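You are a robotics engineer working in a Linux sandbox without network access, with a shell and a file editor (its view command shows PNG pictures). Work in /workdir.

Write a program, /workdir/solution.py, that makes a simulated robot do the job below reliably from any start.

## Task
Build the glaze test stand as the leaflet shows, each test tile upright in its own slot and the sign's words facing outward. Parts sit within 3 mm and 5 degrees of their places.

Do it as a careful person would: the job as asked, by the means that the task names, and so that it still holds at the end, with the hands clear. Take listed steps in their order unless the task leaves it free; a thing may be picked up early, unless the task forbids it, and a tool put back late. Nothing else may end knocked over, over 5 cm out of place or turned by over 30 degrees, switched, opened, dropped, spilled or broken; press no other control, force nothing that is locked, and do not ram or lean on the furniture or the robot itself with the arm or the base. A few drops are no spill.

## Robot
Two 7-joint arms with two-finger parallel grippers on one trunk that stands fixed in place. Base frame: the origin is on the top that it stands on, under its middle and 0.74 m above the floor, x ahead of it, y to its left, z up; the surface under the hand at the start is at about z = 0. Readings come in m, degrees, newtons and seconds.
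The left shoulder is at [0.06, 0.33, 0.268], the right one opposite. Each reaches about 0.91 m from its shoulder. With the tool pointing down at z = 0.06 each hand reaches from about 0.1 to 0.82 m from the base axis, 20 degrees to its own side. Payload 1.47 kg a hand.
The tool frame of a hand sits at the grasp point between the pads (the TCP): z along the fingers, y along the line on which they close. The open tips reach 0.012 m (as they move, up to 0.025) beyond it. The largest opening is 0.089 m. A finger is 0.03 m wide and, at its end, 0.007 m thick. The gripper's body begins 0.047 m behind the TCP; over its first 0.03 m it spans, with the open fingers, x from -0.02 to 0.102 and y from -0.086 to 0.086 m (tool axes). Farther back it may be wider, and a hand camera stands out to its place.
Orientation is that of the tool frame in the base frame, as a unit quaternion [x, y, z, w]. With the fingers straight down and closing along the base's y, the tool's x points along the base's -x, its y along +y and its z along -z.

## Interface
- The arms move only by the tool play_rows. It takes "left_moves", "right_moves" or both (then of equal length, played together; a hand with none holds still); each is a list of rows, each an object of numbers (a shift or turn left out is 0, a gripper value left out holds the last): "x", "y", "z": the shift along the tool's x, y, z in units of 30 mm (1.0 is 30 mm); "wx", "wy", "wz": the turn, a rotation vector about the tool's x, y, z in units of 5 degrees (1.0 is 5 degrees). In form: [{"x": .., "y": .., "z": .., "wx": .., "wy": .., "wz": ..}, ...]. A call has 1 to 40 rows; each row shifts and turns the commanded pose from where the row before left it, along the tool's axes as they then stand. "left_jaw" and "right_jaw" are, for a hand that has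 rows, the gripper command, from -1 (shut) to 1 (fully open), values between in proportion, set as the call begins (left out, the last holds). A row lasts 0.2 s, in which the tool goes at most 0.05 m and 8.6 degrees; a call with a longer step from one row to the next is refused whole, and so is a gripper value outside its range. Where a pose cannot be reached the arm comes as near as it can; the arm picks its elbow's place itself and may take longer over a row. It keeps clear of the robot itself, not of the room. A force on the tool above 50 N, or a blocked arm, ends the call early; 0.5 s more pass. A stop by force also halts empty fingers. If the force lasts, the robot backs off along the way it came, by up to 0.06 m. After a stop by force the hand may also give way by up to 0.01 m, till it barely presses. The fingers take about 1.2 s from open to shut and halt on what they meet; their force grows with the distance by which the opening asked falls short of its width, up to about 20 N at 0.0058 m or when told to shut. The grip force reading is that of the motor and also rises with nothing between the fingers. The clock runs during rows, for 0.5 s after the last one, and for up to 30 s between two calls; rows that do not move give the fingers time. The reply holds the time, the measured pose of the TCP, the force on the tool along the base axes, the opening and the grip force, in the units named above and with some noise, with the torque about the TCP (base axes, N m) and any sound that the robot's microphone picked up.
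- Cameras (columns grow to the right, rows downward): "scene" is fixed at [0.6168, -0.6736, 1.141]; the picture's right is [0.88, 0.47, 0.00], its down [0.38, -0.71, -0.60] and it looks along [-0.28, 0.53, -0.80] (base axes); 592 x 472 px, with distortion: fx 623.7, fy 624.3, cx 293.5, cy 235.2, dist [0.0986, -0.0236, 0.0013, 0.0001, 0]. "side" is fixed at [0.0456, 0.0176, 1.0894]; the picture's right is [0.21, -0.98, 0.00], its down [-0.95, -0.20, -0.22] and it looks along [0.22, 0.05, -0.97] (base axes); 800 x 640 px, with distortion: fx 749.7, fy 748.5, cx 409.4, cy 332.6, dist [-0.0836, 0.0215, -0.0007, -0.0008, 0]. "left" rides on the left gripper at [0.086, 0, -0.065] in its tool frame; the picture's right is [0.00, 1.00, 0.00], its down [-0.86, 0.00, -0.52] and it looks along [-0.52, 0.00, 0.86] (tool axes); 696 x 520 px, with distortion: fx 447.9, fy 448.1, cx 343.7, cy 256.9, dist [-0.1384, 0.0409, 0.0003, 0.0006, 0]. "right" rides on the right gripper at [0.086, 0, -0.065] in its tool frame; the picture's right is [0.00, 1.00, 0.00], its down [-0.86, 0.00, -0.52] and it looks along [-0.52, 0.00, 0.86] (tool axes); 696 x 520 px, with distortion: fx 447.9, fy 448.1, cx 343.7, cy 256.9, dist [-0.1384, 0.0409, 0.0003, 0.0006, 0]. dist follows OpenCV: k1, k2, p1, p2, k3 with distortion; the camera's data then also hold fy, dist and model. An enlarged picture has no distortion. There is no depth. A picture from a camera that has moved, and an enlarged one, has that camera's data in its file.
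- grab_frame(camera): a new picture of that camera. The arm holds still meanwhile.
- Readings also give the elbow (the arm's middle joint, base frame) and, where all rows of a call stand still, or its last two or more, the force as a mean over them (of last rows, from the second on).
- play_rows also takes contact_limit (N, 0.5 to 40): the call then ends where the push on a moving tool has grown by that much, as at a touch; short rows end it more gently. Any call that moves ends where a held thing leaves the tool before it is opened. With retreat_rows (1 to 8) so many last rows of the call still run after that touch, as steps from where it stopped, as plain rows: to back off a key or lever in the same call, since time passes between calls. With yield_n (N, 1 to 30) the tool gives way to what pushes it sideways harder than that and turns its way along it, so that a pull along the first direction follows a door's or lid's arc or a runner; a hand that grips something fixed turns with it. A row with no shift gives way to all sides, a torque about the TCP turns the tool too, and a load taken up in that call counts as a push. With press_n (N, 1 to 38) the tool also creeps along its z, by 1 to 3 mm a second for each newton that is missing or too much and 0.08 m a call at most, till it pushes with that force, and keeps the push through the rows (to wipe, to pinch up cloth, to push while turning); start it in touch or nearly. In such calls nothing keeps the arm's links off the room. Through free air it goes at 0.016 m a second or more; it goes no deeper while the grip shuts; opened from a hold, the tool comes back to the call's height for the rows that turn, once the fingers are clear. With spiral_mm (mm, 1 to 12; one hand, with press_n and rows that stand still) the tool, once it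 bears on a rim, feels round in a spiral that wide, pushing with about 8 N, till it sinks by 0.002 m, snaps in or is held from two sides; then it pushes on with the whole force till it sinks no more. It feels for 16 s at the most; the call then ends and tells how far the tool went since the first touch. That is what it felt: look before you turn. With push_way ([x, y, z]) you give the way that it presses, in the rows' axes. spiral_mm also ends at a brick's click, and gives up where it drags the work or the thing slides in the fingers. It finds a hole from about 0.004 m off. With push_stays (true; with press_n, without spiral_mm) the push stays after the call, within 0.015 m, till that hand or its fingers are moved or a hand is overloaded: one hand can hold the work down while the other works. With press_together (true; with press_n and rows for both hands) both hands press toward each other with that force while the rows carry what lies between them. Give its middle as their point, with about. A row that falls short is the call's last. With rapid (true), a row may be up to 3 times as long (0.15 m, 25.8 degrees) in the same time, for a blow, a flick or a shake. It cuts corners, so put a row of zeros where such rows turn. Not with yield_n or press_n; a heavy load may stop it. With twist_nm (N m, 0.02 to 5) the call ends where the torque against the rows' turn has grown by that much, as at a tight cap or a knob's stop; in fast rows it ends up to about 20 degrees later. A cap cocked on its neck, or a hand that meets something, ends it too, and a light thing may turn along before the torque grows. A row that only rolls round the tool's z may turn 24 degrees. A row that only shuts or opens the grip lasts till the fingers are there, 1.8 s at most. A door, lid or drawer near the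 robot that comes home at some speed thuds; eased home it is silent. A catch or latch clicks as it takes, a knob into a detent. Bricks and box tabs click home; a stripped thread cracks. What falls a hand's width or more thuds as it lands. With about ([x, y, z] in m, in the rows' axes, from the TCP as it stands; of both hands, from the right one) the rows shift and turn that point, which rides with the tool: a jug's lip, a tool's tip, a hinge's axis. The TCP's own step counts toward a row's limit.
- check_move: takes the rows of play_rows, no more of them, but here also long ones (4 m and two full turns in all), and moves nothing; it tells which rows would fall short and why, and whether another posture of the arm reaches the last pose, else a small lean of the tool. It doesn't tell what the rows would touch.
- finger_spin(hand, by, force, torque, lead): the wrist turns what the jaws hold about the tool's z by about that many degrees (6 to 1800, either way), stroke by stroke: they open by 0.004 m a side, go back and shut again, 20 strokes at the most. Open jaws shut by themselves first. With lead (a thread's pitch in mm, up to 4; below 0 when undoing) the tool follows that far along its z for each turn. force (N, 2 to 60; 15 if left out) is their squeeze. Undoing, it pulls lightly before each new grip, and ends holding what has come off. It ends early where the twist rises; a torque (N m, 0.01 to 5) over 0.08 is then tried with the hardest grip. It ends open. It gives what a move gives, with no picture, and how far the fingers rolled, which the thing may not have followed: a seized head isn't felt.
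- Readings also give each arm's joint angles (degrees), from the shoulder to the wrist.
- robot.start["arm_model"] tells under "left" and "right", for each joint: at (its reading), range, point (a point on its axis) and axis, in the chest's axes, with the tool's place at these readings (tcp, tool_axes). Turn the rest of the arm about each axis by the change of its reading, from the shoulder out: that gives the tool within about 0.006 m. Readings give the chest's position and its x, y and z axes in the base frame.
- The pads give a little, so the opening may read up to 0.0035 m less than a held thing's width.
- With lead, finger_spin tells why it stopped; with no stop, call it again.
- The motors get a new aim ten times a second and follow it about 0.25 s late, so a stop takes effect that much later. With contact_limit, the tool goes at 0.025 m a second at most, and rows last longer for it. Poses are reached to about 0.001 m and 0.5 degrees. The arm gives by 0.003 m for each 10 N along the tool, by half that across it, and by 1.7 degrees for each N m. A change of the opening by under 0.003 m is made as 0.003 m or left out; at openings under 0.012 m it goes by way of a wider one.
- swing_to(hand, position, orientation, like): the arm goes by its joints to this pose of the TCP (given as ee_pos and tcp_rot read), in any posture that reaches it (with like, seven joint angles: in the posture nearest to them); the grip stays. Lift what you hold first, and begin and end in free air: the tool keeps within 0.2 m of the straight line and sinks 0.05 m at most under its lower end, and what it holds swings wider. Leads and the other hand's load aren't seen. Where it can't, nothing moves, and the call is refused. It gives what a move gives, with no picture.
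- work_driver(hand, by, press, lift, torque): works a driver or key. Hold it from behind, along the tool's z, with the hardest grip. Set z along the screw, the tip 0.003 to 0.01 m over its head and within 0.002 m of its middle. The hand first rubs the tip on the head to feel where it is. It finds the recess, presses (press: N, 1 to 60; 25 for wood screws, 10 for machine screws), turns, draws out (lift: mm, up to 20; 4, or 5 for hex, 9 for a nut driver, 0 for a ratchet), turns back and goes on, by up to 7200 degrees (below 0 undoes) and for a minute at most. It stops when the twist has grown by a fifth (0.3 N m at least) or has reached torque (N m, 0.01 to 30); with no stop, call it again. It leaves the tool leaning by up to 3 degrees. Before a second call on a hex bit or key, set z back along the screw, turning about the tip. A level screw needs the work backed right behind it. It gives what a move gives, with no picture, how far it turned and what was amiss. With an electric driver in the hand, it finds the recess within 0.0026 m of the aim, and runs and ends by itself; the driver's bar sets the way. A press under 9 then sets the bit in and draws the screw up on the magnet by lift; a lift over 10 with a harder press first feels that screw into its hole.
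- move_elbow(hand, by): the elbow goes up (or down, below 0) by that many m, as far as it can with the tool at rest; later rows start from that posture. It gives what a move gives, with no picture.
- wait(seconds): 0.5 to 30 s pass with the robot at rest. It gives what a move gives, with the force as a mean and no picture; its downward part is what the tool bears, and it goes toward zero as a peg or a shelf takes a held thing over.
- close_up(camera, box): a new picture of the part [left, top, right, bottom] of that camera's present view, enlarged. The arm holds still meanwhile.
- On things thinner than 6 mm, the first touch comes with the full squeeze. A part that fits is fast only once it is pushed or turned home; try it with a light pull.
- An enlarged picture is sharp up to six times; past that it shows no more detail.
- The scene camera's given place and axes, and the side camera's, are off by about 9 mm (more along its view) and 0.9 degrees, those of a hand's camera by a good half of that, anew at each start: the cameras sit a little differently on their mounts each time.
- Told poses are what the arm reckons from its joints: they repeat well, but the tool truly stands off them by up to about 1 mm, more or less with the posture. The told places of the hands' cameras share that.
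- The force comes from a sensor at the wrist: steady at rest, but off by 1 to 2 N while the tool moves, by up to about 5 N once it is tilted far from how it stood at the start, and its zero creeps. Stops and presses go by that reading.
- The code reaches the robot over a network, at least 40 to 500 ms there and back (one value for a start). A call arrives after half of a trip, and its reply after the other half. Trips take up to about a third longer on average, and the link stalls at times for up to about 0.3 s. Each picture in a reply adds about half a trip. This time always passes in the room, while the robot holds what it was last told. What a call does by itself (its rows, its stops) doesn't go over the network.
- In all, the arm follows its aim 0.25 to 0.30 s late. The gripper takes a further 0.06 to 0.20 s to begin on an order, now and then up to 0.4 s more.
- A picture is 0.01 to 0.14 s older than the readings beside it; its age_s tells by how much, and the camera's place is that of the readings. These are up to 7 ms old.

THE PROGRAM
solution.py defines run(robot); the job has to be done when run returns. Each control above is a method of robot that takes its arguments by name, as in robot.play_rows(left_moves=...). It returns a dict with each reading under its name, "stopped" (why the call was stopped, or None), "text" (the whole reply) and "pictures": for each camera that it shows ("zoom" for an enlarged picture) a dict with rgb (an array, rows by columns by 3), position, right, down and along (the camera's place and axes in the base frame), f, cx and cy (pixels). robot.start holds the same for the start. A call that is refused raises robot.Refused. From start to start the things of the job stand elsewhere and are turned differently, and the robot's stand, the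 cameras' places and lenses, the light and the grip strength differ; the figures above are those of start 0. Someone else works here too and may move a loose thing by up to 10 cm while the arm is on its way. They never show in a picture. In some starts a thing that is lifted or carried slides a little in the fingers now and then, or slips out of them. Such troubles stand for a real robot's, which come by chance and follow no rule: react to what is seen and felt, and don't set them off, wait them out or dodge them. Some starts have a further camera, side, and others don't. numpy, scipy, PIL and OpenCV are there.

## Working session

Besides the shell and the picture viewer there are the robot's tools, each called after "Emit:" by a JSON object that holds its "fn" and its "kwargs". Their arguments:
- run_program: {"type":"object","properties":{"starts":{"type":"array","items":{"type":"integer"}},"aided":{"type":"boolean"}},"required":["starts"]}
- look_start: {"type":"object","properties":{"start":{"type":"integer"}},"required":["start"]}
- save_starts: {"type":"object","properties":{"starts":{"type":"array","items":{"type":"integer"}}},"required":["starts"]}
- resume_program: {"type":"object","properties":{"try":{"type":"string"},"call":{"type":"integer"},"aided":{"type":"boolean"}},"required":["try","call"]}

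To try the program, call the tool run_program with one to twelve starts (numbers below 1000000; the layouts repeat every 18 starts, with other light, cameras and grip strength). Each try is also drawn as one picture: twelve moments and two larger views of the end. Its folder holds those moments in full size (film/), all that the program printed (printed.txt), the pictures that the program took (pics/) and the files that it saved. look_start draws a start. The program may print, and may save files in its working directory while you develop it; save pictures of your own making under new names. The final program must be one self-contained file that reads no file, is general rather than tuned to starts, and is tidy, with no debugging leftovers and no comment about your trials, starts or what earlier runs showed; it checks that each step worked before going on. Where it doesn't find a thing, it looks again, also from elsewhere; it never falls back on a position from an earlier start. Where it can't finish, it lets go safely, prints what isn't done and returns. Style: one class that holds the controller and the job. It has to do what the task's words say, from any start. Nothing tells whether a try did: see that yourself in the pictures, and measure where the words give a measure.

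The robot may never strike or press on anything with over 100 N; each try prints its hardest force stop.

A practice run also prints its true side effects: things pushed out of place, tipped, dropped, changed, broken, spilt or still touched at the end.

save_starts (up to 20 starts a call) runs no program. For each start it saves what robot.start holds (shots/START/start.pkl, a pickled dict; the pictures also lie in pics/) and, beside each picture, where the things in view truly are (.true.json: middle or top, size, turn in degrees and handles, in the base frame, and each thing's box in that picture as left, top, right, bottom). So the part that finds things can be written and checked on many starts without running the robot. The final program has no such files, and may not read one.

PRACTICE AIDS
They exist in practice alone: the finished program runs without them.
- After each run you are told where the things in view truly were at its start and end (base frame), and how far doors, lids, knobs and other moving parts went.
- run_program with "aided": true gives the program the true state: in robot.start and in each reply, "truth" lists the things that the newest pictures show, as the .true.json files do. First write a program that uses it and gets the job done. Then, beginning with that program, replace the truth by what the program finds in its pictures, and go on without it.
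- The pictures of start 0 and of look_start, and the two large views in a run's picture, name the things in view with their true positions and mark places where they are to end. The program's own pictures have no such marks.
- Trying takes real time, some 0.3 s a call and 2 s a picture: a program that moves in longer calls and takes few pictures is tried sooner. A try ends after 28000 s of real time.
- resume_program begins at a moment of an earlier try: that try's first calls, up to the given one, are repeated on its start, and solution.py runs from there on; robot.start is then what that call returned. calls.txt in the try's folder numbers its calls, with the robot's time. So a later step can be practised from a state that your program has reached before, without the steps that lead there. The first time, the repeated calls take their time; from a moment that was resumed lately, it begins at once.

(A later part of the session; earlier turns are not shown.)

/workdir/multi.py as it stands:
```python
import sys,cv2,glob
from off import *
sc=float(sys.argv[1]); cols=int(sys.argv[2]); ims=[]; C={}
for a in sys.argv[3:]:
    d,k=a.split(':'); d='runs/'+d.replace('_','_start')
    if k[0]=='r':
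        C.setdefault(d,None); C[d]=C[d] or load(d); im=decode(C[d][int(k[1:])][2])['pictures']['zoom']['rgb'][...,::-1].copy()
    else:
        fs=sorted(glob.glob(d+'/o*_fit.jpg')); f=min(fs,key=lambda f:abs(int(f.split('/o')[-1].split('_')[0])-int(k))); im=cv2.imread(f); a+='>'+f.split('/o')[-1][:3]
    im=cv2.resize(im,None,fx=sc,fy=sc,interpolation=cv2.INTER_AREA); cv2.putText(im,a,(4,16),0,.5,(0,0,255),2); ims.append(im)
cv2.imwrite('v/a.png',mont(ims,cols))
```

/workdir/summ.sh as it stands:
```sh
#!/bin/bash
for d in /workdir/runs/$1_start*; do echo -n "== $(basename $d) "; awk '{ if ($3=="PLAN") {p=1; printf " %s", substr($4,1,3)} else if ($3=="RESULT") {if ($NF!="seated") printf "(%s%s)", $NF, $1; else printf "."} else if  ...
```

Emit:
{"fn": "run_program", "kwargs": {"starts": [199,200,201,202,203,204,205,207,209,211,213,215]}}

```text
start 199: the program ran to its end; ended at 1873 s after 565 calls; force stops 0; side effects: none; picture: runs/023_start199/film.png
truly, at the start (base frame, m): stepped side middle [0.277, 0.169, 0.057], turned -90.0 degrees; stepped side middle [0.277, 0.113, 0.057], turned -90.0 degrees; title sign middle [0.191, 0.141, 0.024], turned -90.0 degrees; slotted rail middle [0.33, 0.24, 0.009], turned 0.0 degrees; red test tile middle [0.319, -0.353, 0.034], turned -117.0 degrees; orange test tile middle [0.392, -0.325, 0.034], turned -117.0 degrees; yellow test tile middle [0.273, -0.329, 0.034], turned -117.0 degrees; slotted rail middle [0.386, 0.31, 0.009], turned 1.0 degrees; green test tile middle [0.246, -0.381, 0.034], turned -117.0 degrees; white test tile middle [0.339, -0.428, 0.034], turned -117.0 degrees; blue test tile middle [0.345, -0.301, 0.034], turned -117.0 degrees; slotted rail middle [0.333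, 0.413, 0.009], turned -11.0 degrees; purple test tile middle [0.365, -0.377, 0.034], turned -117.0 degrees; pink test tile middle [0.293, -0.405, 0.034], turned -117.0 degrees; black test tile middle [0.299, -0.278, 0.034], turned -117.0 degrees; leaflet middle [0.581, -0.007, 0.133], turned -97.0 degrees
truly, at the end (base frame, m): stepped side middle [0.332, 0.02, 0.058], turned -90.0 degrees; stepped side middle [0.332, -0.18, 0.058], turned -90.0 degrees; title sign middle [0.252, -0.079, 0.025], turned -90.0 degrees; slotted rail middle [0.372, -0.079, 0.102], turned -90.0 degrees; red test tile middle [0.293, -0.022, 0.067], turned 90.0 degrees; orange test tile middle [0.293, -0.08, 0.067], turned -90.0 degrees; yellow test tile middle [0.293, -0.138, 0.067], turned 90.0 degrees; slotted rail middle [0.293, -0.08, 0.042], turned -90.0 degrees; green test tile middle [0.333, -0.022, 0.097], turned 90.0 degrees; white test tile middle [0.333, -0.08, 0.097], turned 90.0 degrees; blue test tile middle [0.333, -0.138, 0.097], turned -90.0 degrees; slotted rail middle [0.333, -0.08, 0.072], turned 90.0 degrees; purple test tile middle [0.372, -0.021, 0.127], turned 90.0 degrees; pink test tile middle [0.372, -0.079, 0.127], turned 90.0 degrees; black test tile middle [0.372, -0.137, 0.127], turned -90.0 degrees
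The stand is built.

start 200: the program ran to its end; ended at 1033 s after 390 calls; force stops 0; side effects: none; picture: runs/023_start200/film.png
truly, at the start (base frame, m): stepped side middle [0.33, 0.328, 0.057], turned -88.0 degrees; stepped side middle [0.332, 0.272, 0.057], turned -88.0 degrees; title sign middle [0.245, 0.296, 0.024], turned -88.0 degrees; slotted rail middle [0.328, 0.4, 0.009], turned -2.0 degrees; red test tile middle [0.219, -0.168, 0.034], turned -83.0 degrees; orange test tile middle [0.264, -0.104, 0.034], turned -83.0 degrees; yellow test tile middle [0.167, -0.174, 0.034], turned -83.0 degrees; slotted rail middle [0.326, 0.454, 0.009], turned -2.0 degrees; green test tile middle [0.174, -0.231, 0.034], turned -83.0 degrees; white test tile middle [0.277, -0.219, 0.034], turned -83.0 degrees; blue test tile middle [0.212, -0.11, 0.034], turned -83.0 degrees; slotted rail middle [0.32, 0.526, 0.009], turned 173.0 degrees; purple test tile middle [0.271, -0.162, 0.034], turned -83.0 degrees; pink test tile middle [0.226, -0.225, 0.034], turned -83.0 degrees; black test tile middle [0.161, -0.116, 0.034], turned -83.0 degrees; parts block middle [0.316, 0.299, 0.008], turned -88.0 degrees
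truly, at the end (base frame, m): stepped side middle [0.332, 0.17, 0.058], turned -90.0 degrees; stepped side middle [0.332, -0.03, 0.058], turned -90.0 degrees; title sign middle [0.252, 0.07, 0.025], turned -90.0 degrees; slotted rail middle [0.371, 0.07, 0.102], turned -90.0 degrees; red test tile middle [0.293, 0.129, 0.067], turned 90.0 degrees; orange test tile middle [0.292, 0.072, 0.067], turned 90.0 degrees; yellow test tile middle [0.292, 0.014, 0.067], turned 90.0 degrees; slotted rail middle [0.332, 0.07, 0.072], turned 90.0 degrees; green test tile middle [0.332, 0.127, 0.097], turned 91.0 degrees; white test tile middle [0.332, 0.07, 0.097], turned 91.0 degrees; blue test tile middle [0.332, 0.012, 0.097], turned 90.0 degrees; slotted rail middle [0.292, 0.071, 0.042], turned -90.0 degrees; purple test tile middle [0.371, 0.128, 0.127], turned 89.0 degrees; pink test tile middle [0.371, 0.07, 0.127], turned 90.0 degrees; black test tile middle [0.371, 0.013, 0.127], turned 90.0 degrees
The stand is built.

start 201: the program ran to its end; ended at 1153 s after 465 calls; force stops 0; side effects: none; picture: runs/023_start201/film.png
truly, at the start (base frame, m): stepped side middle [0.338, 0.162, 0.057], turned -72.0 degrees; stepped side middle [0.355, 0.108, 0.057], turned -72.0 degrees; title sign middle [0.264, 0.109, 0.024], turned -72.0 degrees; slotted rail middle [0.39, 0.416, 0.009], turned -157.0 degrees; red test tile middle [0.24, -0.406, 0.034], turned -63.0 degrees; orange test tile middle [0.261, -0.331, 0.034], turned -63.0 degrees; yellow test tile middle [0.194, -0.43, 0.034], turned -63.0 degrees; slotted rail middle [0.203, 0.259, 0.009], turned 0.0 degrees; green test tile middle [0.22, -0.481, 0.034], turned -63.0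 degrees; white test tile middle [0.313, -0.435, 0.034], turned -63.0 degrees; blue test tile middle [0.214, -0.354, 0.034], turned -63.0 degrees; slotted rail middle [0.318, 0.314, 0.009], turned -3.0 degrees; purple test tile middle [0.287, -0.383, 0.034], turned -63.0 degrees; pink test tile middle [0.266, -0.458, 0.034], turned -63.0 degrees; black test tile middle [0.168, -0.378, 0.034], turned -63.0 degrees; leaflet middle [0.554, -0.252, 0.133], turned -90.0 degrees
truly, at the end (base frame, m): stepped side middle [0.332, -0.03, 0.058], turned -90.0 degrees; stepped side middle [0.333, -0.23, 0.058], turned -90.0 degrees; title sign middle [0.252, -0.13, 0.025], turned -90.0 degrees; slotted rail middle [0.333, -0.13, 0.072], turned -90.0 degrees; red test tile middle [0.294, -0.072, 0.067], turned 90.0 degrees; orange test tile middle [0.293, -0.131, 0.067], turned 90.0 degrees; yellow test tile middle [0.293, -0.188, 0.067], turned 90.0 degrees; slotted rail middle [0.373, -0.13, 0.102], turned 90.0 degrees; green test tile middle [0.333, -0.071, 0.097], turned 90.0 degrees; white test tile middle [0.333, -0.129, 0.097], turned -90.0 degrees; blue test tile middle [0.333, -0.187, 0.097], turned -90.0 degrees; slotted rail middle [0.293, -0.13, 0.042], turned -90.0 degrees; purple test tile middle [0.374, -0.072, 0.127], turned -90.0 degrees; pink test tile middle [0.374, -0.13, 0.127], turned 90.0 degrees; black test tile middle [0.373, -0.188, 0.127], turned -90.0 degrees
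The stand is built.

start 202: the program ran to its end; ended at 1510 s after 559 calls; force stops 0; side effects: none; picture: runs/023_start202/film.png
truly, at the start (base frame, m): stepped side middle [0.386, 0.269, 0.057], turned -111.0 degrees; stepped side middle [0.366, 0.216, 0.057], turned -111.0 degrees; title sign middle [0.295, 0.273, 0.024], turned -111.0 degrees; slotted rail middle [0.181, 0.12, 0.009], turned -85.0 degrees; red test tile middle [0.304, -0.26, 0.034], turned -105.0 degrees; orange test tile middle [0.37, -0.218, 0.034], turned -105.0 degrees; yellow test tile middle [0.254, -0.247, 0.034], turned -105.0 degrees; slotted rail middle [0.403, 0.388, 0.009], turned 13.0 degrees; green test tile middle [0.239, -0.303, 0.034], turned -105.0 degrees; white test tile middle [0.34, -0.33, 0.034], turned -105.0 degrees; blue test tile middle [0.319, -0.204, 0.034], turned -105.0 degrees; slotted rail middle [0.396, 0.533, 0.009], turned 43.0 degrees; purple test tile middle [0.355, -0.274, 0.034], turned -105.0 degrees; pink test tile middle [0.29, -0.316, 0.034], turned -105.0 degrees; black test tile middle [0.269, -0.191, 0.034], turned -105.0 degrees; leaflet middle [0.642, 0.101, 0.133], turned -83.0 degrees
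truly, at the end (base frame, m): stepped side middle [0.332, 0.12, 0.058], turned -90.0 degrees; stepped side middle [0.332, -0.08, 0.058], turned -90.0 degrees; title sign middle [0.252, 0.02, 0.025], turned -90.0 degrees; slotted rail middle [0.293, 0.019, 0.042], turned -90.0 degrees; red test tile middle [0.293, 0.077, 0.067], turned 91.0 degrees; orange test tile middle [0.293, 0.019, 0.067], turned -90.0 degrees; yellow test tile middle [0.292, -0.038, 0.067], turned 90.0 degrees; slotted rail middle [0.373, 0.021, 0.102], turned -90.0 degrees; green test tile middle [0.332, 0.079, 0.097], turned 90.0 degrees; white test tile middle [0.333, 0.021, 0.097], turned 90.0 degrees; blue test tile middle [0.333, -0.037, 0.097], turned -90.0 degrees; slotted rail middle [0.332, 0.021, 0.072], turned -90.0 degrees; purple test tile middle [0.373, 0.079, 0.127], turned -90.0 degrees; pink test tile middle [0.373, 0.021, 0.127], turned 90.0 degrees; black test tile middle [0.373, -0.037, 0.127], turned -90.0 degrees
LOST at call 104
The stand is built.

start 203: the program ran to its end; ended at 1240 s after 446 calls; force stops 0; side effects: none; picture: runs/023_start203/film.png
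truly, at the start (base frame, m): stepped side middle [0.387, 0.269, 0.057], turned -91.0 degrees; stepped side middle [0.386, 0.213, 0.057], turned -91.0 degrees; title sign middle [0.3, 0.243, 0.024], turned -91.0 degrees; slotted rail middle [0.349, 0.356, 0.009], turned -1.0 degrees; red test tile middle [0.337, -0.243, 0.034], turned -112.0 degrees; orange test tile middle [0.407, -0.209, 0.034], turned -112.0 degrees; yellow test tile middle [0.289, -0.224, 0.034], turned -112.0 degrees; slotted rail middle [0.327, 0.407, 0.009], turned -2.0 degrees; green test tile middle [0.268, -0.278, 0.034], turned -112.0 degrees; white test tile middle [0.364, -0.316, 0.034], turned -112.0 degrees; blue test tile middle [0.359, -0.189, 0.034], turned -112.0 degrees; slotted rail middle [0.369, 0.511, 0.009], turned 11.0 degrees; purple test tile middle [0.386, -0.263, 0.034], turned -112.0 degrees; pink test tile middle [0.316, -0.297, 0.034], turned -112.0 degrees; black test tile middle [0.311, -0.17, 0.034], turned -112.0 degrees; tile setter middle [0.337, -0.243, 0.008], turned -112.0 degrees
truly, at the end (base frame, m): stepped side middle [0.332, 0.12, 0.058], turned -90.0 degrees; stepped side middle [0.333, -0.08, 0.058], turned -90.0 degrees; title sign middle [0.252, 0.02, 0.025], turned -90.0 degrees; slotted rail middle [0.292, 0.02, 0.042], turned -90.0 degrees; red test tile middle [0.292, 0.078, 0.067], turned -89.0 degrees; orange test tile middle [0.293, 0.02, 0.067], turned -90.0 degrees; yellow test tile middle [0.293, -0.038, 0.067], turned -90.0 degrees; slotted rail middle [0.372, 0.019, 0.102], turned -90.0 degrees; green test tile middle [0.332, 0.077, 0.097], turned 90.0 degrees; white test tile middle [0.332, 0.02, 0.097], turned 90.0 degrees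; blue test tile middle [0.332, -0.038, 0.097], turned -90.0 degrees; slotted rail middle [0.332, 0.02, 0.072], turned -90.0 degrees; purple test tile middle [0.372, 0.078, 0.127], turned -90.0 degrees; pink test tile middle [0.372, 0.02, 0.127], turned 90.0 degrees; black test tile middle [0.372, -0.038, 0.127], turned -90.0 degrees
The stand is built.

start 204: the program ran to its end; ended at 1043 s after 394 calls; force stops 0; side effects: none; picture: runs/023_start204/film.png
truly, at the start (base frame, m): stepped side middle [0.299, 0.361, 0.057], turned -94.0 degrees; stepped side middle [0.296, 0.306, 0.057], turned -94.0 degrees; title sign middle [0.211, 0.339, 0.024], turned -94.0 degrees; slotted rail middle [0.245, 0.461, 0.009], turned 4.0 degrees; red test tile middle [0.305, -0.127, 0.034], turned -97.0 degrees; orange test tile middle [0.363, -0.075, 0.034], turned -97.0 degrees; yellow test tile middle [0.253, -0.121, 0.034], turned -97.0 degrees; slotted rail middle [0.224, 0.523, 0.009], turned -4.0 degrees; green test tile middle [0.246, -0.178, 0.034], turned -97.0 degrees; white test tile middle [0.35, -0.191, 0.034], turned -97.0 degrees; blue test tile middle [0.312, -0.069, 0.034], turned -97.0 degrees; slotted rail middle [0.429, 0.653, 0.009], turned -41.0 degrees; purple test tile middle [0.357, -0.133, 0.034], turned -97.0 degrees; pink test tile middle [0.298, -0.184, 0.034], turned -97.0 degrees; black test tile middle [0.26, -0.063, 0.034], turned -97.0 degrees; leaflet middle [0.606, 0.074, 0.133], turned -93.0 degrees
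truly, at the end (base frame, m): stepped side middle [0.332, 0.22, 0.058], turned -90.0 degrees; stepped side middle [0.332, 0.02, 0.058], turned -90.0 degrees; title sign middle [0.252, 0.12, 0.025], turned -90.0 degrees; slotted rail middle [0.292, 0.12, 0.042], turned -90.0 degrees; red test tile middle [0.292, 0.178, 0.067], turned -89.0 degrees; orange test tile middle [0.293, 0.121, 0.067], turned -89.0 degrees; yellow test tile middle [0.293, 0.062, 0.067], turned -90.0 degrees; slotted rail middle [0.333, 0.12, 0.072], turned 90.0 degrees; green test tile middle [0.333, 0.178, 0.097], turned 90.0 degrees; white test tile middle [0.333, 0.121, 0.097], turned -90.0 degrees; blue test tile middle [0.334, 0.063, 0.097], turned 90.0 degrees; slotted rail middle [0.373, 0.12, 0.102], turned 90.0 degrees; purple test tile middle [0.372, 0.178, 0.127], turned 90.0 degrees; pink test tile middle [0.372, 0.121, 0.127], turned -90.0 degrees; black test tile middle [0.373, 0.062, 0.127], turned 90.0 degrees
The stand is built.

start 205: the program ran to its end; ended at 984 s after 389 calls; force stops 0; side effects: none; picture: runs/023_start205/film.png
truly, at the start (base frame, m): stepped side middle [0.377, 0.23, 0.057], turned -89.0 degrees; stepped side middle [0.378, 0.174, 0.057], turned -89.0 degrees; title sign middle [0.291, 0.2, 0.024], turned -89.0 degrees; slotted rail middle [0.33, 0.29, 0.009], turned 0.0 degrees; red test tile middle [0.426, -0.287, 0.034], turned -85.0 degrees; orange test tile middle [0.473, -0.225, 0.034], turned -85.0 degrees; yellow test tile middle [0.375, -0.292, 0.034], turned -85.0 degrees; slotted rail middle [0.291, 0.365, 0.009], turned -4.0 degrees; green test tile middle [0.38, -0.349, 0.034], turned -85.0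 degrees; white test tile middle [0.483, -0.34, 0.034], turned -85.0 degrees; blue test tile middle [0.421, -0.229, 0.034], turned -85.0 degrees; slotted rail middle [0.237, 0.49, 0.009], turned 36.0 degrees; purple test tile middle [0.478, -0.282, 0.034], turned -85.0 degrees; pink test tile middle [0.431, -0.345, 0.034], turned -85.0 degrees; black test tile middle [0.369, -0.234, 0.034], turned -85.0 degrees; leaflet middle [0.628, 0.079, 0.133], turned -82.0 degrees
truly, at the end (base frame, m): stepped side middle [0.332, 0.07, 0.058], turned -90.0 degrees; stepped side middle [0.332, -0.13, 0.058], turned -90.0 degrees; title sign middle [0.252, -0.03, 0.025], turned -90.0 degrees; slotted rail middle [0.292, -0.03, 0.042], turned -90.0 degrees; red test tile middle [0.293, 0.028, 0.067], turned 90.0 degrees; orange test tile middle [0.292, -0.03, 0.067], turned 90.0 degrees; yellow test tile middle [0.292, -0.088, 0.067], turned 90.0 degrees; slotted rail middle [0.333, -0.029, 0.072], turned -90.0 degrees; green test tile middle [0.333, 0.029, 0.097], turned 90.0 degrees; white test tile middle [0.333, -0.029, 0.097], turned 90.0 degrees; blue test tile middle [0.333, -0.087, 0.097], turned 90.0 degrees; slotted rail middle [0.372, -0.029, 0.102], turned -90.0 degrees; purple test tile middle [0.372, 0.029, 0.127], turned 89.0 degrees; pink test tile middle [0.372, -0.029, 0.127], turned 90.0 degrees; black test tile middle [0.371, -0.087, 0.127], turned 89.0 degrees
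The stand is built.

start 207: the program ran to its end; ended at 1117 s after 344 calls; force stops 0; side effects: none; picture: runs/023_start207/film.png
truly, at the start (base frame, m): stepped side middle [0.288, 0.208, 0.057], turned -92.0 degrees; stepped side middle [0.286, 0.152, 0.057], turned -92.0 degrees; title sign middle [0.201, 0.183, 0.024], turned -92.0 degrees; slotted rail middle [0.351, 0.279, 0.009], turned 1.0 degrees; red test tile middle [0.395, -0.289, 0.034], turned -76.0 degrees; orange test tile middle [0.431, -0.22, 0.034], turned -76.0 degrees; yellow test tile middle [0.345, -0.302, 0.034], turned -76.0 degrees; slotted rail middle [0.41, 0.368, 0.009], turned 10.0 degrees; green test tile middle [0.359, -0.358, 0.034], turned -76.0 degrees; white test tile middle [0.46, -0.332, 0.034], turned -76.0 degrees; blue test tile middle [0.381, -0.233, 0.034], turned -76.0 degrees; slotted rail middle [0.416, 0.477, 0.009], turned 13.0 degrees; purple test tile middle [0.446, -0.276, 0.034], turned -76.0 degrees; pink test tile middle [0.41, -0.345, 0.034], turned -76.0 degrees; black test tile middle [0.331, -0.246, 0.034], turned -76.0 degrees; slate plinth middle [0.32, -0.03, 0.009], turned -90.0 degrees
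truly, at the end (base frame, m): stepped side middle [0.332, 0.07, 0.058], turned -90.0 degrees; stepped side middle [0.333, -0.13, 0.058], turned -90.0 degrees; title sign middle [0.201, 0.183, 0.024], turned -92.0 degrees; slotted rail middle [0.151, -0.052, 0.009], turned -93.0 degrees; red test tile middle [0.395, -0.289, 0.034], turned -76.0 degrees; orange test tile middle [0.431, -0.22, 0.034], turned -76.0 degrees; yellow test tile middle [0.345, -0.302, 0.034], turned -76.0 degrees; slotted rail middle [0.293, -0.03, 0.042], turned -90.0 degrees; green test tile middle [0.359, -0.358, 0.034], turned -76.0 degrees; white test tile middle [0.46, -0.332, 0.034], turned -76.0 degrees; blue test tile middle [0.381, -0.233, 0.034], turned -76.0 degrees; slotted rail middle [0.416, 0.477, 0.009], turned 13.0 degrees; purple test tile middle [0.446, -0.276, 0.034], turned -76.0 degrees; pink test tile middle [0.41, -0.345, 0.034], turned -76.0 degrees; black test tile middle [0.331, -0.246, 0.034], turned -76.0 degrees
Stopped: a rail could not be put in
Not in place: rail, rail, red tile, orange tile, yellow tile, green tile, white tile, blue tile, purple tile, pink tile, black tile, sign

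start 209: the program ran to its end; ended at 1105 s after 428 calls; force stops 0; side effects: none; picture: runs/023_start209/film.png
truly, at the start (base frame, m): stepped side middle [0.319, 0.256, 0.057], turned -88.0 degrees; stepped side middle [0.321, 0.2, 0.057], turned -88.0 degrees; title sign middle [0.234, 0.226, 0.024], turned -88.0 degrees; slotted rail middle [0.307, 0.342, 0.009], turned -9.0 degrees; red test tile middle [0.372, -0.257, 0.034], turned -93.0 degrees; orange test tile middle [0.426, -0.202, 0.034], turned -93.0 degrees; yellow test tile middle [0.32, -0.254, 0.034], turned -93.0 degrees; slotted rail middle [0.485, 0.502, 0.009], turned 41.0 degrees; green test tile middle [0.317, -0.312, 0.034], turned -93.0 degrees; white test tile middle [0.421, -0.317, 0.034], turned -93.0 degrees; blue test tile middle [0.375, -0.199, 0.034], turned -93.0 degrees; slotted rail middle [0.205, 0.488, 0.009], turned 29.0 degrees; purple test tile middle [0.423, -0.26, 0.034], turned -93.0 degrees; pink test tile middle [0.369, -0.315, 0.034], turned -93.0 degrees; black test tile middle [0.323, -0.196, 0.034], turned -93.0 degrees; leaflet middle [0.574, -0.064, 0.133], turned -87.0 degrees
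truly, at the end (base frame, m): stepped side middle [0.332, 0.121, 0.058], turned -90.0 degrees; stepped side middle [0.333, -0.08, 0.058], turned -90.0 degrees; title sign middle [0.252, 0.02, 0.025], turned -90.0 degrees; slotted rail middle [0.293, 0.021, 0.042], turned -90.0 degrees; red test tile middle [0.293, 0.079, 0.067], turned 90.0 degrees; orange test tile middle [0.293, 0.021, 0.067], turned 90.0 degrees; yellow test tile middle [0.293, -0.037, 0.067], turned 90.0 degrees; slotted rail middle [0.373, 0.021, 0.102], turned -90.0 degrees; green test tile middle [0.333, 0.078, 0.097], turned 90.0 degrees; white test tile middle [0.333, 0.02, 0.097], turned 90.0 degrees; blue test tile middle [0.334, -0.037, 0.097], turned -90.0 degrees; slotted rail middle [0.333, 0.02, 0.072], turned -90.0 degrees; purple test tile middle [0.373, 0.079, 0.127], turned 90.0 degrees; pink test tile middle [0.373, 0.021, 0.127], turned 90.0 degrees; black test tile middle [0.374, -0.037, 0.127], turned -90.0 degrees
The stand is built.

start 211: the program ran to its end; ended at 2737 s after 959 calls; force stops 0; side effects: none; picture: runs/023_start211/film.png
truly, at the start (base frame, m): stepped side middle [0.403, 0.257, 0.057], turned -90.0 degrees; stepped side middle [0.403, 0.201, 0.057], turned -90.0 degrees; title sign middle [0.317, 0.229, 0.024], turned -90.0 degrees; slotted rail middle [0.342, 0.353, 0.009], turned -1.0 degrees; red test tile middle [0.32, -0.234, 0.034], turned -115.0 degrees; orange test tile middle [0.392, -0.204, 0.034], turned -115.0 degrees; yellow test tile middle [0.273, -0.212, 0.034], turned -115.0 degrees; slotted rail middle [0.33, 0.4, 0.009], turned 0.0 degrees; green test tile middle [0.248, -0.264, 0.034], turned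 -115.0 degrees; white test tile middle [0.342, -0.309, 0.034], turned -115.0 degrees; blue test tile middle [0.345, -0.182, 0.034], turned -115.0 degrees; slotted rail middle [0.368, 0.531, 0.009], turned 123.0 degrees; purple test tile middle [0.367, -0.256, 0.034], turned -115.0 degrees; pink test tile middle [0.295, -0.287, 0.034], turned -115.0 degrees; black test tile middle [0.298, -0.159, 0.034], turned -115.0 degrees; leaflet middle [0.6, 0.073, 0.133], turned -93.0 degrees
truly, at the end (base frame, m): stepped side middle [0.332, 0.12, 0.058], turned -90.0 degrees; stepped side middle [0.333, -0.08, 0.058], turned -90.0 degrees; title sign middle [0.252, 0.02, 0.025], turned -90.0 degrees; slotted rail middle [0.292, 0.02, 0.042], turned -90.0 degrees; red test tile middle [0.292, 0.078, 0.067], turned -90.0 degrees; orange test tile middle [0.292, 0.02, 0.067], turned -90.0 degrees; yellow test tile middle [0.293, -0.038, 0.067], turned -90.0 degrees; slotted rail middle [0.333, 0.019, 0.072], turned -90.0 degrees; green test tile middle [0.334, 0.077, 0.097], turned 90.0 degrees; white test tile middle [0.333, 0.019, 0.097], turned 90.0 degrees; blue test tile middle [0.333, -0.039, 0.097], turned -90.0 degrees; slotted rail middle [0.373, 0.02, 0.102], turned -90.0 degrees; purple test tile middle [0.373, 0.078, 0.127], turned 90.0 degrees; pink test tile middle [0.372, 0.02, 0.127], turned -90.0 degrees; black test tile middle [0.373, -0.038, 0.127], turned -90.0 degrees
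The stand is built.

start 213: the program ran to its end; ended at 912 s after 386 calls; force stops 0; side effects: none; picture: runs/023_start213/film.png
truly, at the start (base frame, m): stepped side middle [0.309, 0.222, 0.057], turned -94.0 degrees; stepped side middle [0.305, 0.166, 0.057], turned -94.0 degrees; title sign middle [0.222, 0.2, 0.024], turned -94.0 degrees; slotted rail middle [0.339, 0.332, 0.009], turned -7.0 degrees; red test tile middle [0.27, -0.322, 0.034], turned -68.0 degrees; orange test tile middle [0.296, -0.249, 0.034], turned -68.0 degrees; yellow test tile middle [0.222, -0.342, 0.034], turned -68.0 degrees; slotted rail middle [0.292, 0.536, 0.009], turned 7.0 degrees; green test tile middle [0.244, -0.396, 0.034], turned -68.0 degrees; white test tile middle [0.34, -0.356, 0.034], turned -68.0 degrees; blue test tile middle [0.248, -0.269, 0.034], turned -68.0 degrees; slotted rail middle [0.203, 0.44, 0.009], turned -6.0 degrees; purple test tile middle [0.318, -0.303, 0.034], turned -68.0 degrees; pink test tile middle [0.292, -0.376, 0.034], turned -68.0 degrees; black test tile middle [0.2, -0.288, 0.034], turned -68.0 degrees; leaflet middle [0.549, -0.118, 0.133], turned -86.0 degrees
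truly, at the end (base frame, m): stepped side middle [0.282, 0.07, 0.058], turned -90.0 degrees; stepped side middle [0.282, -0.13, 0.058], turned -90.0 degrees; title sign middle [0.202, -0.03, 0.025], turned -90.0 degrees; slotted rail middle [0.242, -0.03, 0.042], turned -90.0 degrees; red test tile middle [0.243, 0.027, 0.067], turned 90.0 degrees; orange test tile middle [0.242, -0.03, 0.067], turned 90.0 degrees; yellow test tile middle [0.242, -0.088, 0.067], turned 89.0 degrees; slotted rail middle [0.282, -0.03, 0.072], turned 90.0 degrees; green test tile middle [0.281, 0.029, 0.097], turned 90.0 degrees; white test tile middle [0.282, -0.029, 0.097], turned -90.0 degrees; blue test tile middle [0.282, -0.087, 0.097], turned 90.0 degrees; slotted rail middle [0.322, -0.031, 0.102], turned -90.0 degrees; purple test tile middle [0.323, 0.027, 0.127], turned 90.0 degrees; pink test tile middle [0.323, -0.03, 0.127], turned 90.0 degrees; black test tile middle [0.322, -0.088, 0.127], turned 90.0 degrees
The stand is built.

start 215: the program ran to its end; ended at 1601 s after 556 calls; force stops 0; side effects: none; picture: runs/023_start215/film.png
truly, at the start (base frame, m): stepped side middle [0.323, 0.174, 0.057], turned -123.0 degrees; stepped side middle [0.292, 0.128, 0.057], turned -123.0 degrees; title sign middle [0.236, 0.199, 0.024], turned -123.0 degrees; slotted rail middle [0.299, 0.46, 0.009], turned -177.0 degrees; red test tile middle [0.265, -0.368, 0.034], turned -120.0 degrees; orange test tile middle [0.339, -0.343, 0.034], turned -120.0 degrees; yellow test tile middle [0.22, -0.342, 0.034], turned -120.0 degrees; slotted rail middle [0.355, 0.299, 0.009], turned -1.0 degrees; green test tile middle [0.191, -0.392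, 0.034], turned -120.0 degrees; white test tile middle [0.281, -0.444, 0.034], turned -120.0 degrees; blue test tile middle [0.294, -0.317, 0.034], turned -120.0 degrees; slotted rail middle [0.402, 0.392, 0.009], turned 175.0 degrees; purple test tile middle [0.31, -0.393, 0.034], turned -120.0 degrees; pink test tile middle [0.236, -0.418, 0.034], turned -120.0 degrees; black test tile middle [0.249, -0.291, 0.034], turned -120.0 degrees; slate plinth middle [0.32, -0.08, 0.009], turned -90.0 degrees
truly, at the end (base frame, m): stepped side middle [0.332, 0.02, 0.058], turned -90.0 degrees; stepped side middle [0.332, -0.18, 0.058], turned -90.0 degrees; title sign middle [0.252, -0.08, 0.025], turned -90.0 degrees; slotted rail middle [0.371, -0.08, 0.102], turned 90.0 degrees; red test tile middle [0.293, -0.023, 0.067], turned 89.0 degrees; orange test tile middle [0.292, -0.08, 0.067], turned 89.0 degrees; yellow test tile middle [0.291, -0.138, 0.067], turned 90.0 degrees; slotted rail middle [0.292, -0.08, 0.042], turned -91.0 degrees; green test tile middle [0.332, -0.023, 0.097], turned 90.0 degrees; white test tile middle [0.332, -0.081, 0.097], turned 90.0 degrees; blue test tile middle [0.331, -0.139, 0.097], turned 90.0 degrees; slotted rail middle [0.331, -0.081, 0.072], turned -90.0 degrees; purple test tile middle [0.372, -0.022, 0.127], turned -90.0 degrees; pink test tile middle [0.371, -0.08, 0.127], turned 90.0 degrees; black test tile middle [0.371, -0.138, 0.127], turned 90.0 degrees
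The stand is built.
```

```bash
cd /workdir; ./summ.sh 023 | sed 's/INJECT/INJ/g; s/\[//g' | cut -c1-900; ./L 023_start207 150 350 170 | grep -v "fit \|jaw" | head -70
```

```text
== 023_start199  sid. sid. rai. rai. rai<INJ129>(loose131)<SEAR> pur. pin. bla<INJ196>(loose198)<SEAR> bla. gre. whi. blu. red. ora. yel. sig<INJ375>(loose377)<SEAR> sig<short397><SEAR> sig<short418><SEAR> sig<short439><SEAR> sig<short461><SEAR> sig<short482><SEAR> sig<short503><SEAR> sig<short524><SEAR> sig. | The stand is built.
== 023_start200  sid. sid. rai. rai. rai. pur. pin. bla. gre. whi. blu. red. ora. yel<INJ305>(loose307)<SEAR> yel. sig. sig. | The stand is built.
== 023_start201  sid. sid. rai. rai<INJ106>(loose108)<SEAR> rai<HAND>. rai<INJ165>(loose167)<SEAR> rai. pur. pin. bla<short252> bla. gre. whi. blu. red. ora. yel(jam391)(jam400)<SHOW>. sig<INJ426>(loose428)<SEAR> sig. | The stand is built.
== 023_start202  sid. sid. rai. rai<LOST104>(loose104)<SEAR> rai<INJ125>(loose127)<SEAR> rai<SEAR> rai. rai. pur. pin. bla. gre. whi. blu<INJ309>(loose311)<SEAR> blu<HAND>(loose366)<SEAR> blu<HAND>. blu. red. ora. yel. sig<INJ513>(loose515)<SEAR> sig<SHOW>. | The stand is built.
== 023_start203  sid. sid. rai<INJ90>(loose92)<SEAR> rai. rai. rai. pur. pin. bla. gre. whi. blu. red. ora. yel. sig<INJ359>(loose361)<SEAR> sig<SHOW><HAND-NO392><SHOW><HAND>. sig. | The stand is built.
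== 023_start204  sid. sid. rai. rai. rai. pur. pin. bla. gre. whi. blu. red. ora. yel. sig<INJ316>(loose318)<SEAR> sig<SHOW><HAND>. sig. | The stand is built.
== 023_start205  sid<INJ50>(loose52)<SEAR> sid. rai. rai. rai. pur<INJ153>(loose155)<SEAR> pur<HAND>. pin. bla. gre. whi. blu. red. ora. yel. sig. | The stand is built.
== 023_start207  sid<INJ53>(loose55)<SEAR> sid<INJ80>(loose82)<SEAR> sid<HAND>. rai. rai<INJ159>(loose161)<SEAR> rai<SEAR> rai rai<SEAR> rai rai rai<SEAR> rai rai rai rai rai rai rai rai rai rai rai rai<GAVEUP343> | Not in place: rail, rail, red tile, orange tile, yellow tile, green tile, white tile, blue tile, purple tile, pink tile, black tile, sign
== 023_start209  sid. sid<INJ72>(loose74)<SEAR> rai. rai. rai. pur. pin. bla. gre. whi. blu. red. ora. yel(jam321). sig<INJ348>(loose350)<SEAR> sig(jam386)<SHOW>. sig. | The stand is built.
== 023_start211  sid. sid<INJ67>(loose69)<SEAR> sid<short83> sid<HAND>(jam119)<short126>(held126)<SHOW>(jam140)<SHOW>(jam152)(jam162)<short168>(held168)<SHOW>(jam180)<SHOW>. rai. rai. rai. pur<find setter> pur pur pur. pin<find setter> pin<find setter> pin pin<INJ334>(loose336)<short352><SEAR> pin<short358> pin pin<short375><short379> pin pin<HAND>(jam421)<short427>(held427)<SHOW><LAID437><SEAR> pin. bla bla<find setter> bla bla<INJ505><SEAR> bla. gre<find setter> gre gre. whi<find setter> whi<find setter> whi whi<find setter> whi whi<short611><short615> whi(jam633)(jam643)<SHOW>. blu blu blu. red red. ora ora ora<INJ746>(loose748)<SEAR> ora<HAND>(jam797). yel<find setter> yel<find setter> yel<find setter> yel<find setter> yel<find setter> yel<find setter> yel<find setter> yel<find setter> yel<find setter> yel<find setter> yel<find setter> yel<find setter><GAVEUP860> sig<short865> sig<IN
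== 023_start213  sid. sid. rai. rai. rai. pur. pin. bla. gre. whi. blu. red. ora. yel<short313><short315><short316>. sig<INJ344>(loose346)<SEAR> sig. | The stand is built.
== 023_start215  sid. sid. rai. rai<INJ111>(loose113)<SEAR> rai. rai. pur<INJ178>(loose180)<SEAR> pur. pin. bla. gre gre. whi. blu<INJ313>(loose315)<SEAR> blu<HAND>. red<INJ374>(loose376)<SEAR> red<HAND>. ora<INJ443>(loose445)<SEAR> ora. yel. sig<INJ515>(loose517)<SEAR> sig. | The stand is built.
[150 448s] RESULT rail seated
[150 448s] DONE rail
[150 448s] PLAN rail ('place', 'plinth', 'left', 28, array([ 0. , 0. , 27.72]), 0, 3.0, 3.0) 0.0s
[157 461s] HELD rail ('place', 'plinth', 'left', 28, array([-0. , -1.02, 27.9 ]), 0, 3.0, 3.0) 0.0s
[159 466s] INJECT rail [321.87 -31.34 158.99]
[161 469s] RESULT rail loose
[168 489s] sight rail 25 0.38 82 [198.01 -44.9 12.46] [-1. -0. -0.06]
[171 516s] ELBOW right 66 1 [ 61.1 -29.3 1.8 156.6 -0.9 55.1 153.3]
[175 524s] sight rail 12 0.36 103 [194.52 -38.82 3.8 ] [-0.95 0.03 -0.32]
[175 524s] SEARCH rail True [194.52 -38.82 3.8 ] up [-0.95 0.03 -0.32] read True 25s
[175 524s] PLAN rail None 2.5s
[180 554s] STOP left stopped in row [ 0.64 0.23 -21.96 0.11 0.04 -0.18] [-0.1, -0.1, 0.6] 2 
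[182 562s] DRAG rail True [194.52 -38.82 3.8 ] [136.56 -54.35 3.8 ] time_s: 562.3 left_ee_pos: [0.1365, -0.0551, 0.1309] left_tcp_rot: [-0.382, 0.924, -0.002, -0.003] l
[185 570s] ELBOW left 44 9 [ 35.2 -15.4 36.2 132.2 6.9 59.7 67.1]
[189 576s] sight rail 25 0.53 156 [151.22 -49.95 17.25] [-0.97 0.01 -0.23]
[195 605s] sight rail 12 0.50 212 [148.32 -50.14 8.2 ] [-0.96 0.05 -0.27]
[195 605s] SEARCH rail True [148.32 -50.14 8.2 ] up [-0.96 0.05 -0.27] read True 25s
[195 605s] PLAN rail ('hand_over', '', 'right', 18, array([-23.53, 50.19, 9. ]), 18, 3.0, 2.15) 2.4s
[202 633s] STOP right stopped in row [ 1.55 -0. -6.51 -0.39 -0.34 0.34] [0.0, -0.3, 1.0] 4 
[203 635s] PLAN rail ('hand_over', '', 'right', 18, array([-23.53, 50.19, 9. ]), 18, 3.0, 1.75) 2.9s
[204 640s] ELBOW right 38 6 [-10.5 -6.9 73.3 137.3 19.2 61.5 141.5]
[214 661s] sight rail 25 0.31 104 [166.23 -34.73 62.14] [ 0.87 -0.41 -0.27]
[221 703s] ELBOW left 53 13 [ 27.6 -19.5 41.9 137.8 12.1 56.4 61.5]
[223 706s] sight rail 12 0.18 81 [168.66 -35.36 60.86] [ 0.87 -0.4 -0.28]
[223 706s] SEARCH rail True [168.66 -35.36 60.86] up [ 0.87 -0.4 -0.28] read True 25s
[223 706s] PLAN rail ('hand_over', '', 'left', 18, array([ 20.96, -45. , 9. ]), 29, 3.0, 1.65) 2.4s
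[231 729s] PLAN rail ('hand_over', '', 'right', 18, array([ 20.96, -45. , 9. ]), 29, 3.0, 1.35) 3.4s
[241 759s] PLAN rail ('hand_over', '', 'left', 18, array([ 20.96, -45. , 9. ]), 29, 3.0, 1.25) 3.4s
[247 781s] ELBOW left 36 14 [ 20.3 -18.4 45.9 132.7 12.1 59.6 58.7]
[251 788s] sight rail 25 0.43 109 [150.41 -50.58 4.17] [-1. -0. -0.03]
[257 820s] sight rail 12 0.41 210 [150.97 -50.62 3.97] [-1. 0. -0.04]
[257 820s] SEARCH rail True [151.15 -50.55 3.97] up [-1. 0. -0.] read True 29s
[257 820s] PLAN rail ('hand_over', '', 'right', 18, array([-20.96, 45. , 9. ]), 0, 2.2, 0.46) 3.6s
[264 850s] STOP right stopped in row [ -0.6 -0.58 -17.97 0.24 0.08 0.06] [0.0, 0.4, 0.7] 4 
[265 852s] PLAN rail ('hand_over', '', 'left', 18, array([-20.96, 45. , 9. ]), 0, 2.2, 0.36) 3.1s
[271 873s] STOP left stopped in row [ -0.5 -0.23 -18.87 0.01 0.32 0.1 ] [0.2, -0.1, 1.8] 4 
[272 875s] PLAN rail ('hand_over', '', 'right', 18, array([-20.96, 0. , 9. ]), 0, 2.2, -0.06) 3.5s
[278 897s] STOP right stopped in row [ 0.25 -0.05 -17.67 0.16 -0. 0. ] [-0.3, -0.9, 1.6] 4 
[279 899s] PLAN rail ('hand_over', '', 'left', 18, array([-20.96, 0. , 9. ]), 0, 2.2, -0.16) 4.3s
[285 922s] STOP left stopped in row [ 0.36 0.85 -19.37 0.16 -0. 0.29] [0.3, 0.3, 0.8] 4 
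[286 924s] PLAN rail ('hand_over', '', 'right', 18, array([-23.53, 39.81, 9. ]), 12, 2.0, -0.79) 3.6s
[292 946s] STOP right stopped in row [ 3.98 -0.44 -17.55 -0.09 0.02 0.27] [0.4, 0.1, 0.5] 4 
[293 948s] PLAN rail ('hand_over', '', 'left', 18, array([-23.53, 50.19, 9. ]), 12, 2.0, -0.89) 3.8s
[299 970s] STOP left stopped in row [ 4.34 -0.1 -17.99 -0.05 0.26 0.56] [0.4, 0.5, 0.9] 4 
[300 972s] PLAN rail ('hand_over', '', 'right', 18, array([-23.53, -39.81, 9. ]), 12, 2.0, -1.19) 3.5s
[306 993s] STOP right stopped in row [ -2.81 -0.11 -17.49 0.06 -0.02 0.19] [0.1, 0.3, 1.1] 4 
[307 996s] PLAN rail ('hand_over', '', 'left', 18, array([-23.53, 50.19, 9. ]), 12, 2.0, -1.29) 2.7s
[313 1016s] STOP left stopped in row [ -4.2 0.02 -18.63 -0.06 0.48 0.32] [-0.1, -0.2, 0.1] 4 
[314 1018s] PLAN rail ('hand_over', '', 'left', 18, array([-23.53, 39.81, 9. ]), 12, 2.0, -1.69) 3.1s
[315 1023s] ELBOW left 49 13 [ 43.2 -24.7 32.4 158.9 29.7 34.6 138.3]
[320 1034s] STOP left stopped in row [ -4.17 -0.86 -17.2 -0.01 0.23 0.12] [0.2, 0.1, 1.0] 4 
[321 1036s] PLAN rail ('hand_over', '', 'right', 18, array([-23.53, 5.19, 9. ]), 12, 2.0, -1.72) 3.7s
[328 1060s] STOP right stopped in row [ -2.98 -0.82 -17.56 0.16 0.22 0.32] [-0.2, 0.6, 1.1] 4 
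[329 1062s] PLAN rail ('hand_over', '', 'left', 18, array([-23.53, -39.81, 9. ]), 12, 2.0, -2.09) 3.4s
[335 1084s] STOP left stopped in row [ 3.85 -0.31 -19.21 0.08 0.02 0.17] [0.3, 0.8, 0.7] 4 
[336 1086s] PLAN rail ('hand_over', '', 'right', 18, array([-20.96, -45. , 9. ]), 0, 1.4, -2.38) 3.8s
[342 1109s] STOP right stopped in row [ 0.77 -0.05 -17.87 0.24 -0.09 -0.07] [0.3, 0.4, -0.1] 4 
[343 1111s] GAVEUP rail
```

```bash
cd /workdir && ls runs/023_start207/o2[45]* | tr '\n' ' '; python3 multi.py 0.7 3 023_207:247 023_207:249 023_207:251 023_207:253 023_207:255 023_207:257; ./L 023_start199 375 440 170 | grep -v "jaw" | head -40
```

```text
runs/023_start207/o244_fit.jpg runs/023_start207/o246_fit.jpg runs/023_start207/o249_fit.jpg runs/023_start207/o251_fit.jpg runs/023_start207/o253_fit.jpg runs/023_start207/o255_fit.jpg runs/023_start207/o257_fit.jpg [375 1027s] INJECT sign [252.61 -79.69 42.99]
[377 1030s] RESULT sign loose
[384 1043s] sight sign 25 0.41 44 [251.54 -80.43 29.9 ] [-0. -0.11 0.99]
[385 1069s] ELBOW right 47 11 [ 29. -39.5 14.9 151.2 7.4 69.3 127.5]
[391 1086s] sight sign 12 0.54 103 [251.68 -80.48 29.93] [ 0. -0.11 0.99]
[391 1086s] SEARCH sign True [251.68 -80.48 29.93] up [ 0. -0.11 0.99] read True 29s
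[391 1086s] PLAN sign None 4.4s
[396 1118s] STOP left stopped in row [ -1.27 -0.36 -27.44 0.45 0.06 0.05] [0.1, 0.3, 0.6] 2 
[397 1123s] STOP left [ 0.42 0.44 14.8 0.01 -0.11 0. ] [0.2, 0.0, 0.6] None [ 22. 14.8 49.2 136.5 -19.7 34.8 -78.5]
[398 1125s] DRAG sign True [251.68 -80.48 29.93] [191.68 -80.48 29.93] time_s: 1125.3 left_ee_pos: [0.1925, -0.0811, 0.1485] left_tcp_rot: [-0.13, 0.991, -0.004, 0.001] l
[404 1146s] ELBOW right 81 15 [ 37.5 -50. 15.7 156.4 10.3 75. 134.6]
[406 1151s] sight sign 25 0.46 48 [252.16 -80.25 29.71] [ 0.01 -0.1 0.99]
[412 1189s] sight sign 12 0.46 83 [251.91 -80.61 29.63] [ 0. -0.11 0.99]
[412 1189s] SEARCH sign True [251.91 -80.61 29.63] up [ 0. -0.11 0.99] read True 27s
[412 1189s] PLAN sign None 5.9s
[417 1224s] STOP left stopped in row [ 0.19 -0.66 -27.54 0.23 0.03 0.07] [0.1, -0.2, 0.5] 2 
[418 1228s] STOP left [ 0.32 0.77 15. -0.13 0.1 -0. ] [-0.2, 0.2, 0.1] None [ 25.1 14.4 46.3 136.3 -18.1 34.9 -79.7]
[419 1231s] DRAG sign True [251.91 -80.61 29.63] [191.91 -80.61 29.63] time_s: 1231.1 left_ee_pos: [0.1912, -0.0808, 0.148] left_tcp_rot: [-0.13, 0.992, -0.002, 0.0] left
[425 1252s] ELBOW right 81 12 [ 41.3 -49.3 12.7 156.5 7.7 74.7 137.2]
[427 1257s] sight sign 25 0.42 47 [252.24 -80.07 30.38] [-0.01 0.09 1. ]
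[433 1291s] sight sign 12 0.46 87 [252.11 -80.76 29.8 ] [ 0. -0.11 0.99]
[433 1291s] SEARCH sign True [252.11 -80.76 29.8 ] up [ 0. -0.11 0.99] read True 22s
[433 1291s] PLAN sign None 5.6s
[438 1324s] STOP left stopped in row [ -0.65 -0.63 -27.27 0.2 0.26 -0.17] [-0.1, 0.1, 0.5] 2 
[439 1329s] STOP left [ 0.17 0.32 15.1 0. -0. 0. ] [-0.1, 0.0, 0.1] None [ 29.9 13.2 41.4 136.4 -15.2 34.3 -81.7]
[440 1332s] DRAG sign True [252.11 -80.76 29.8 ] [192.11 -80.76 29.8 ] time_s: 1331.6 left_ee_pos: [0.1923, -0.0808, 0.1484] left_tcp_rot: [-0.132, 0.991, -0.003, -0.001]
```

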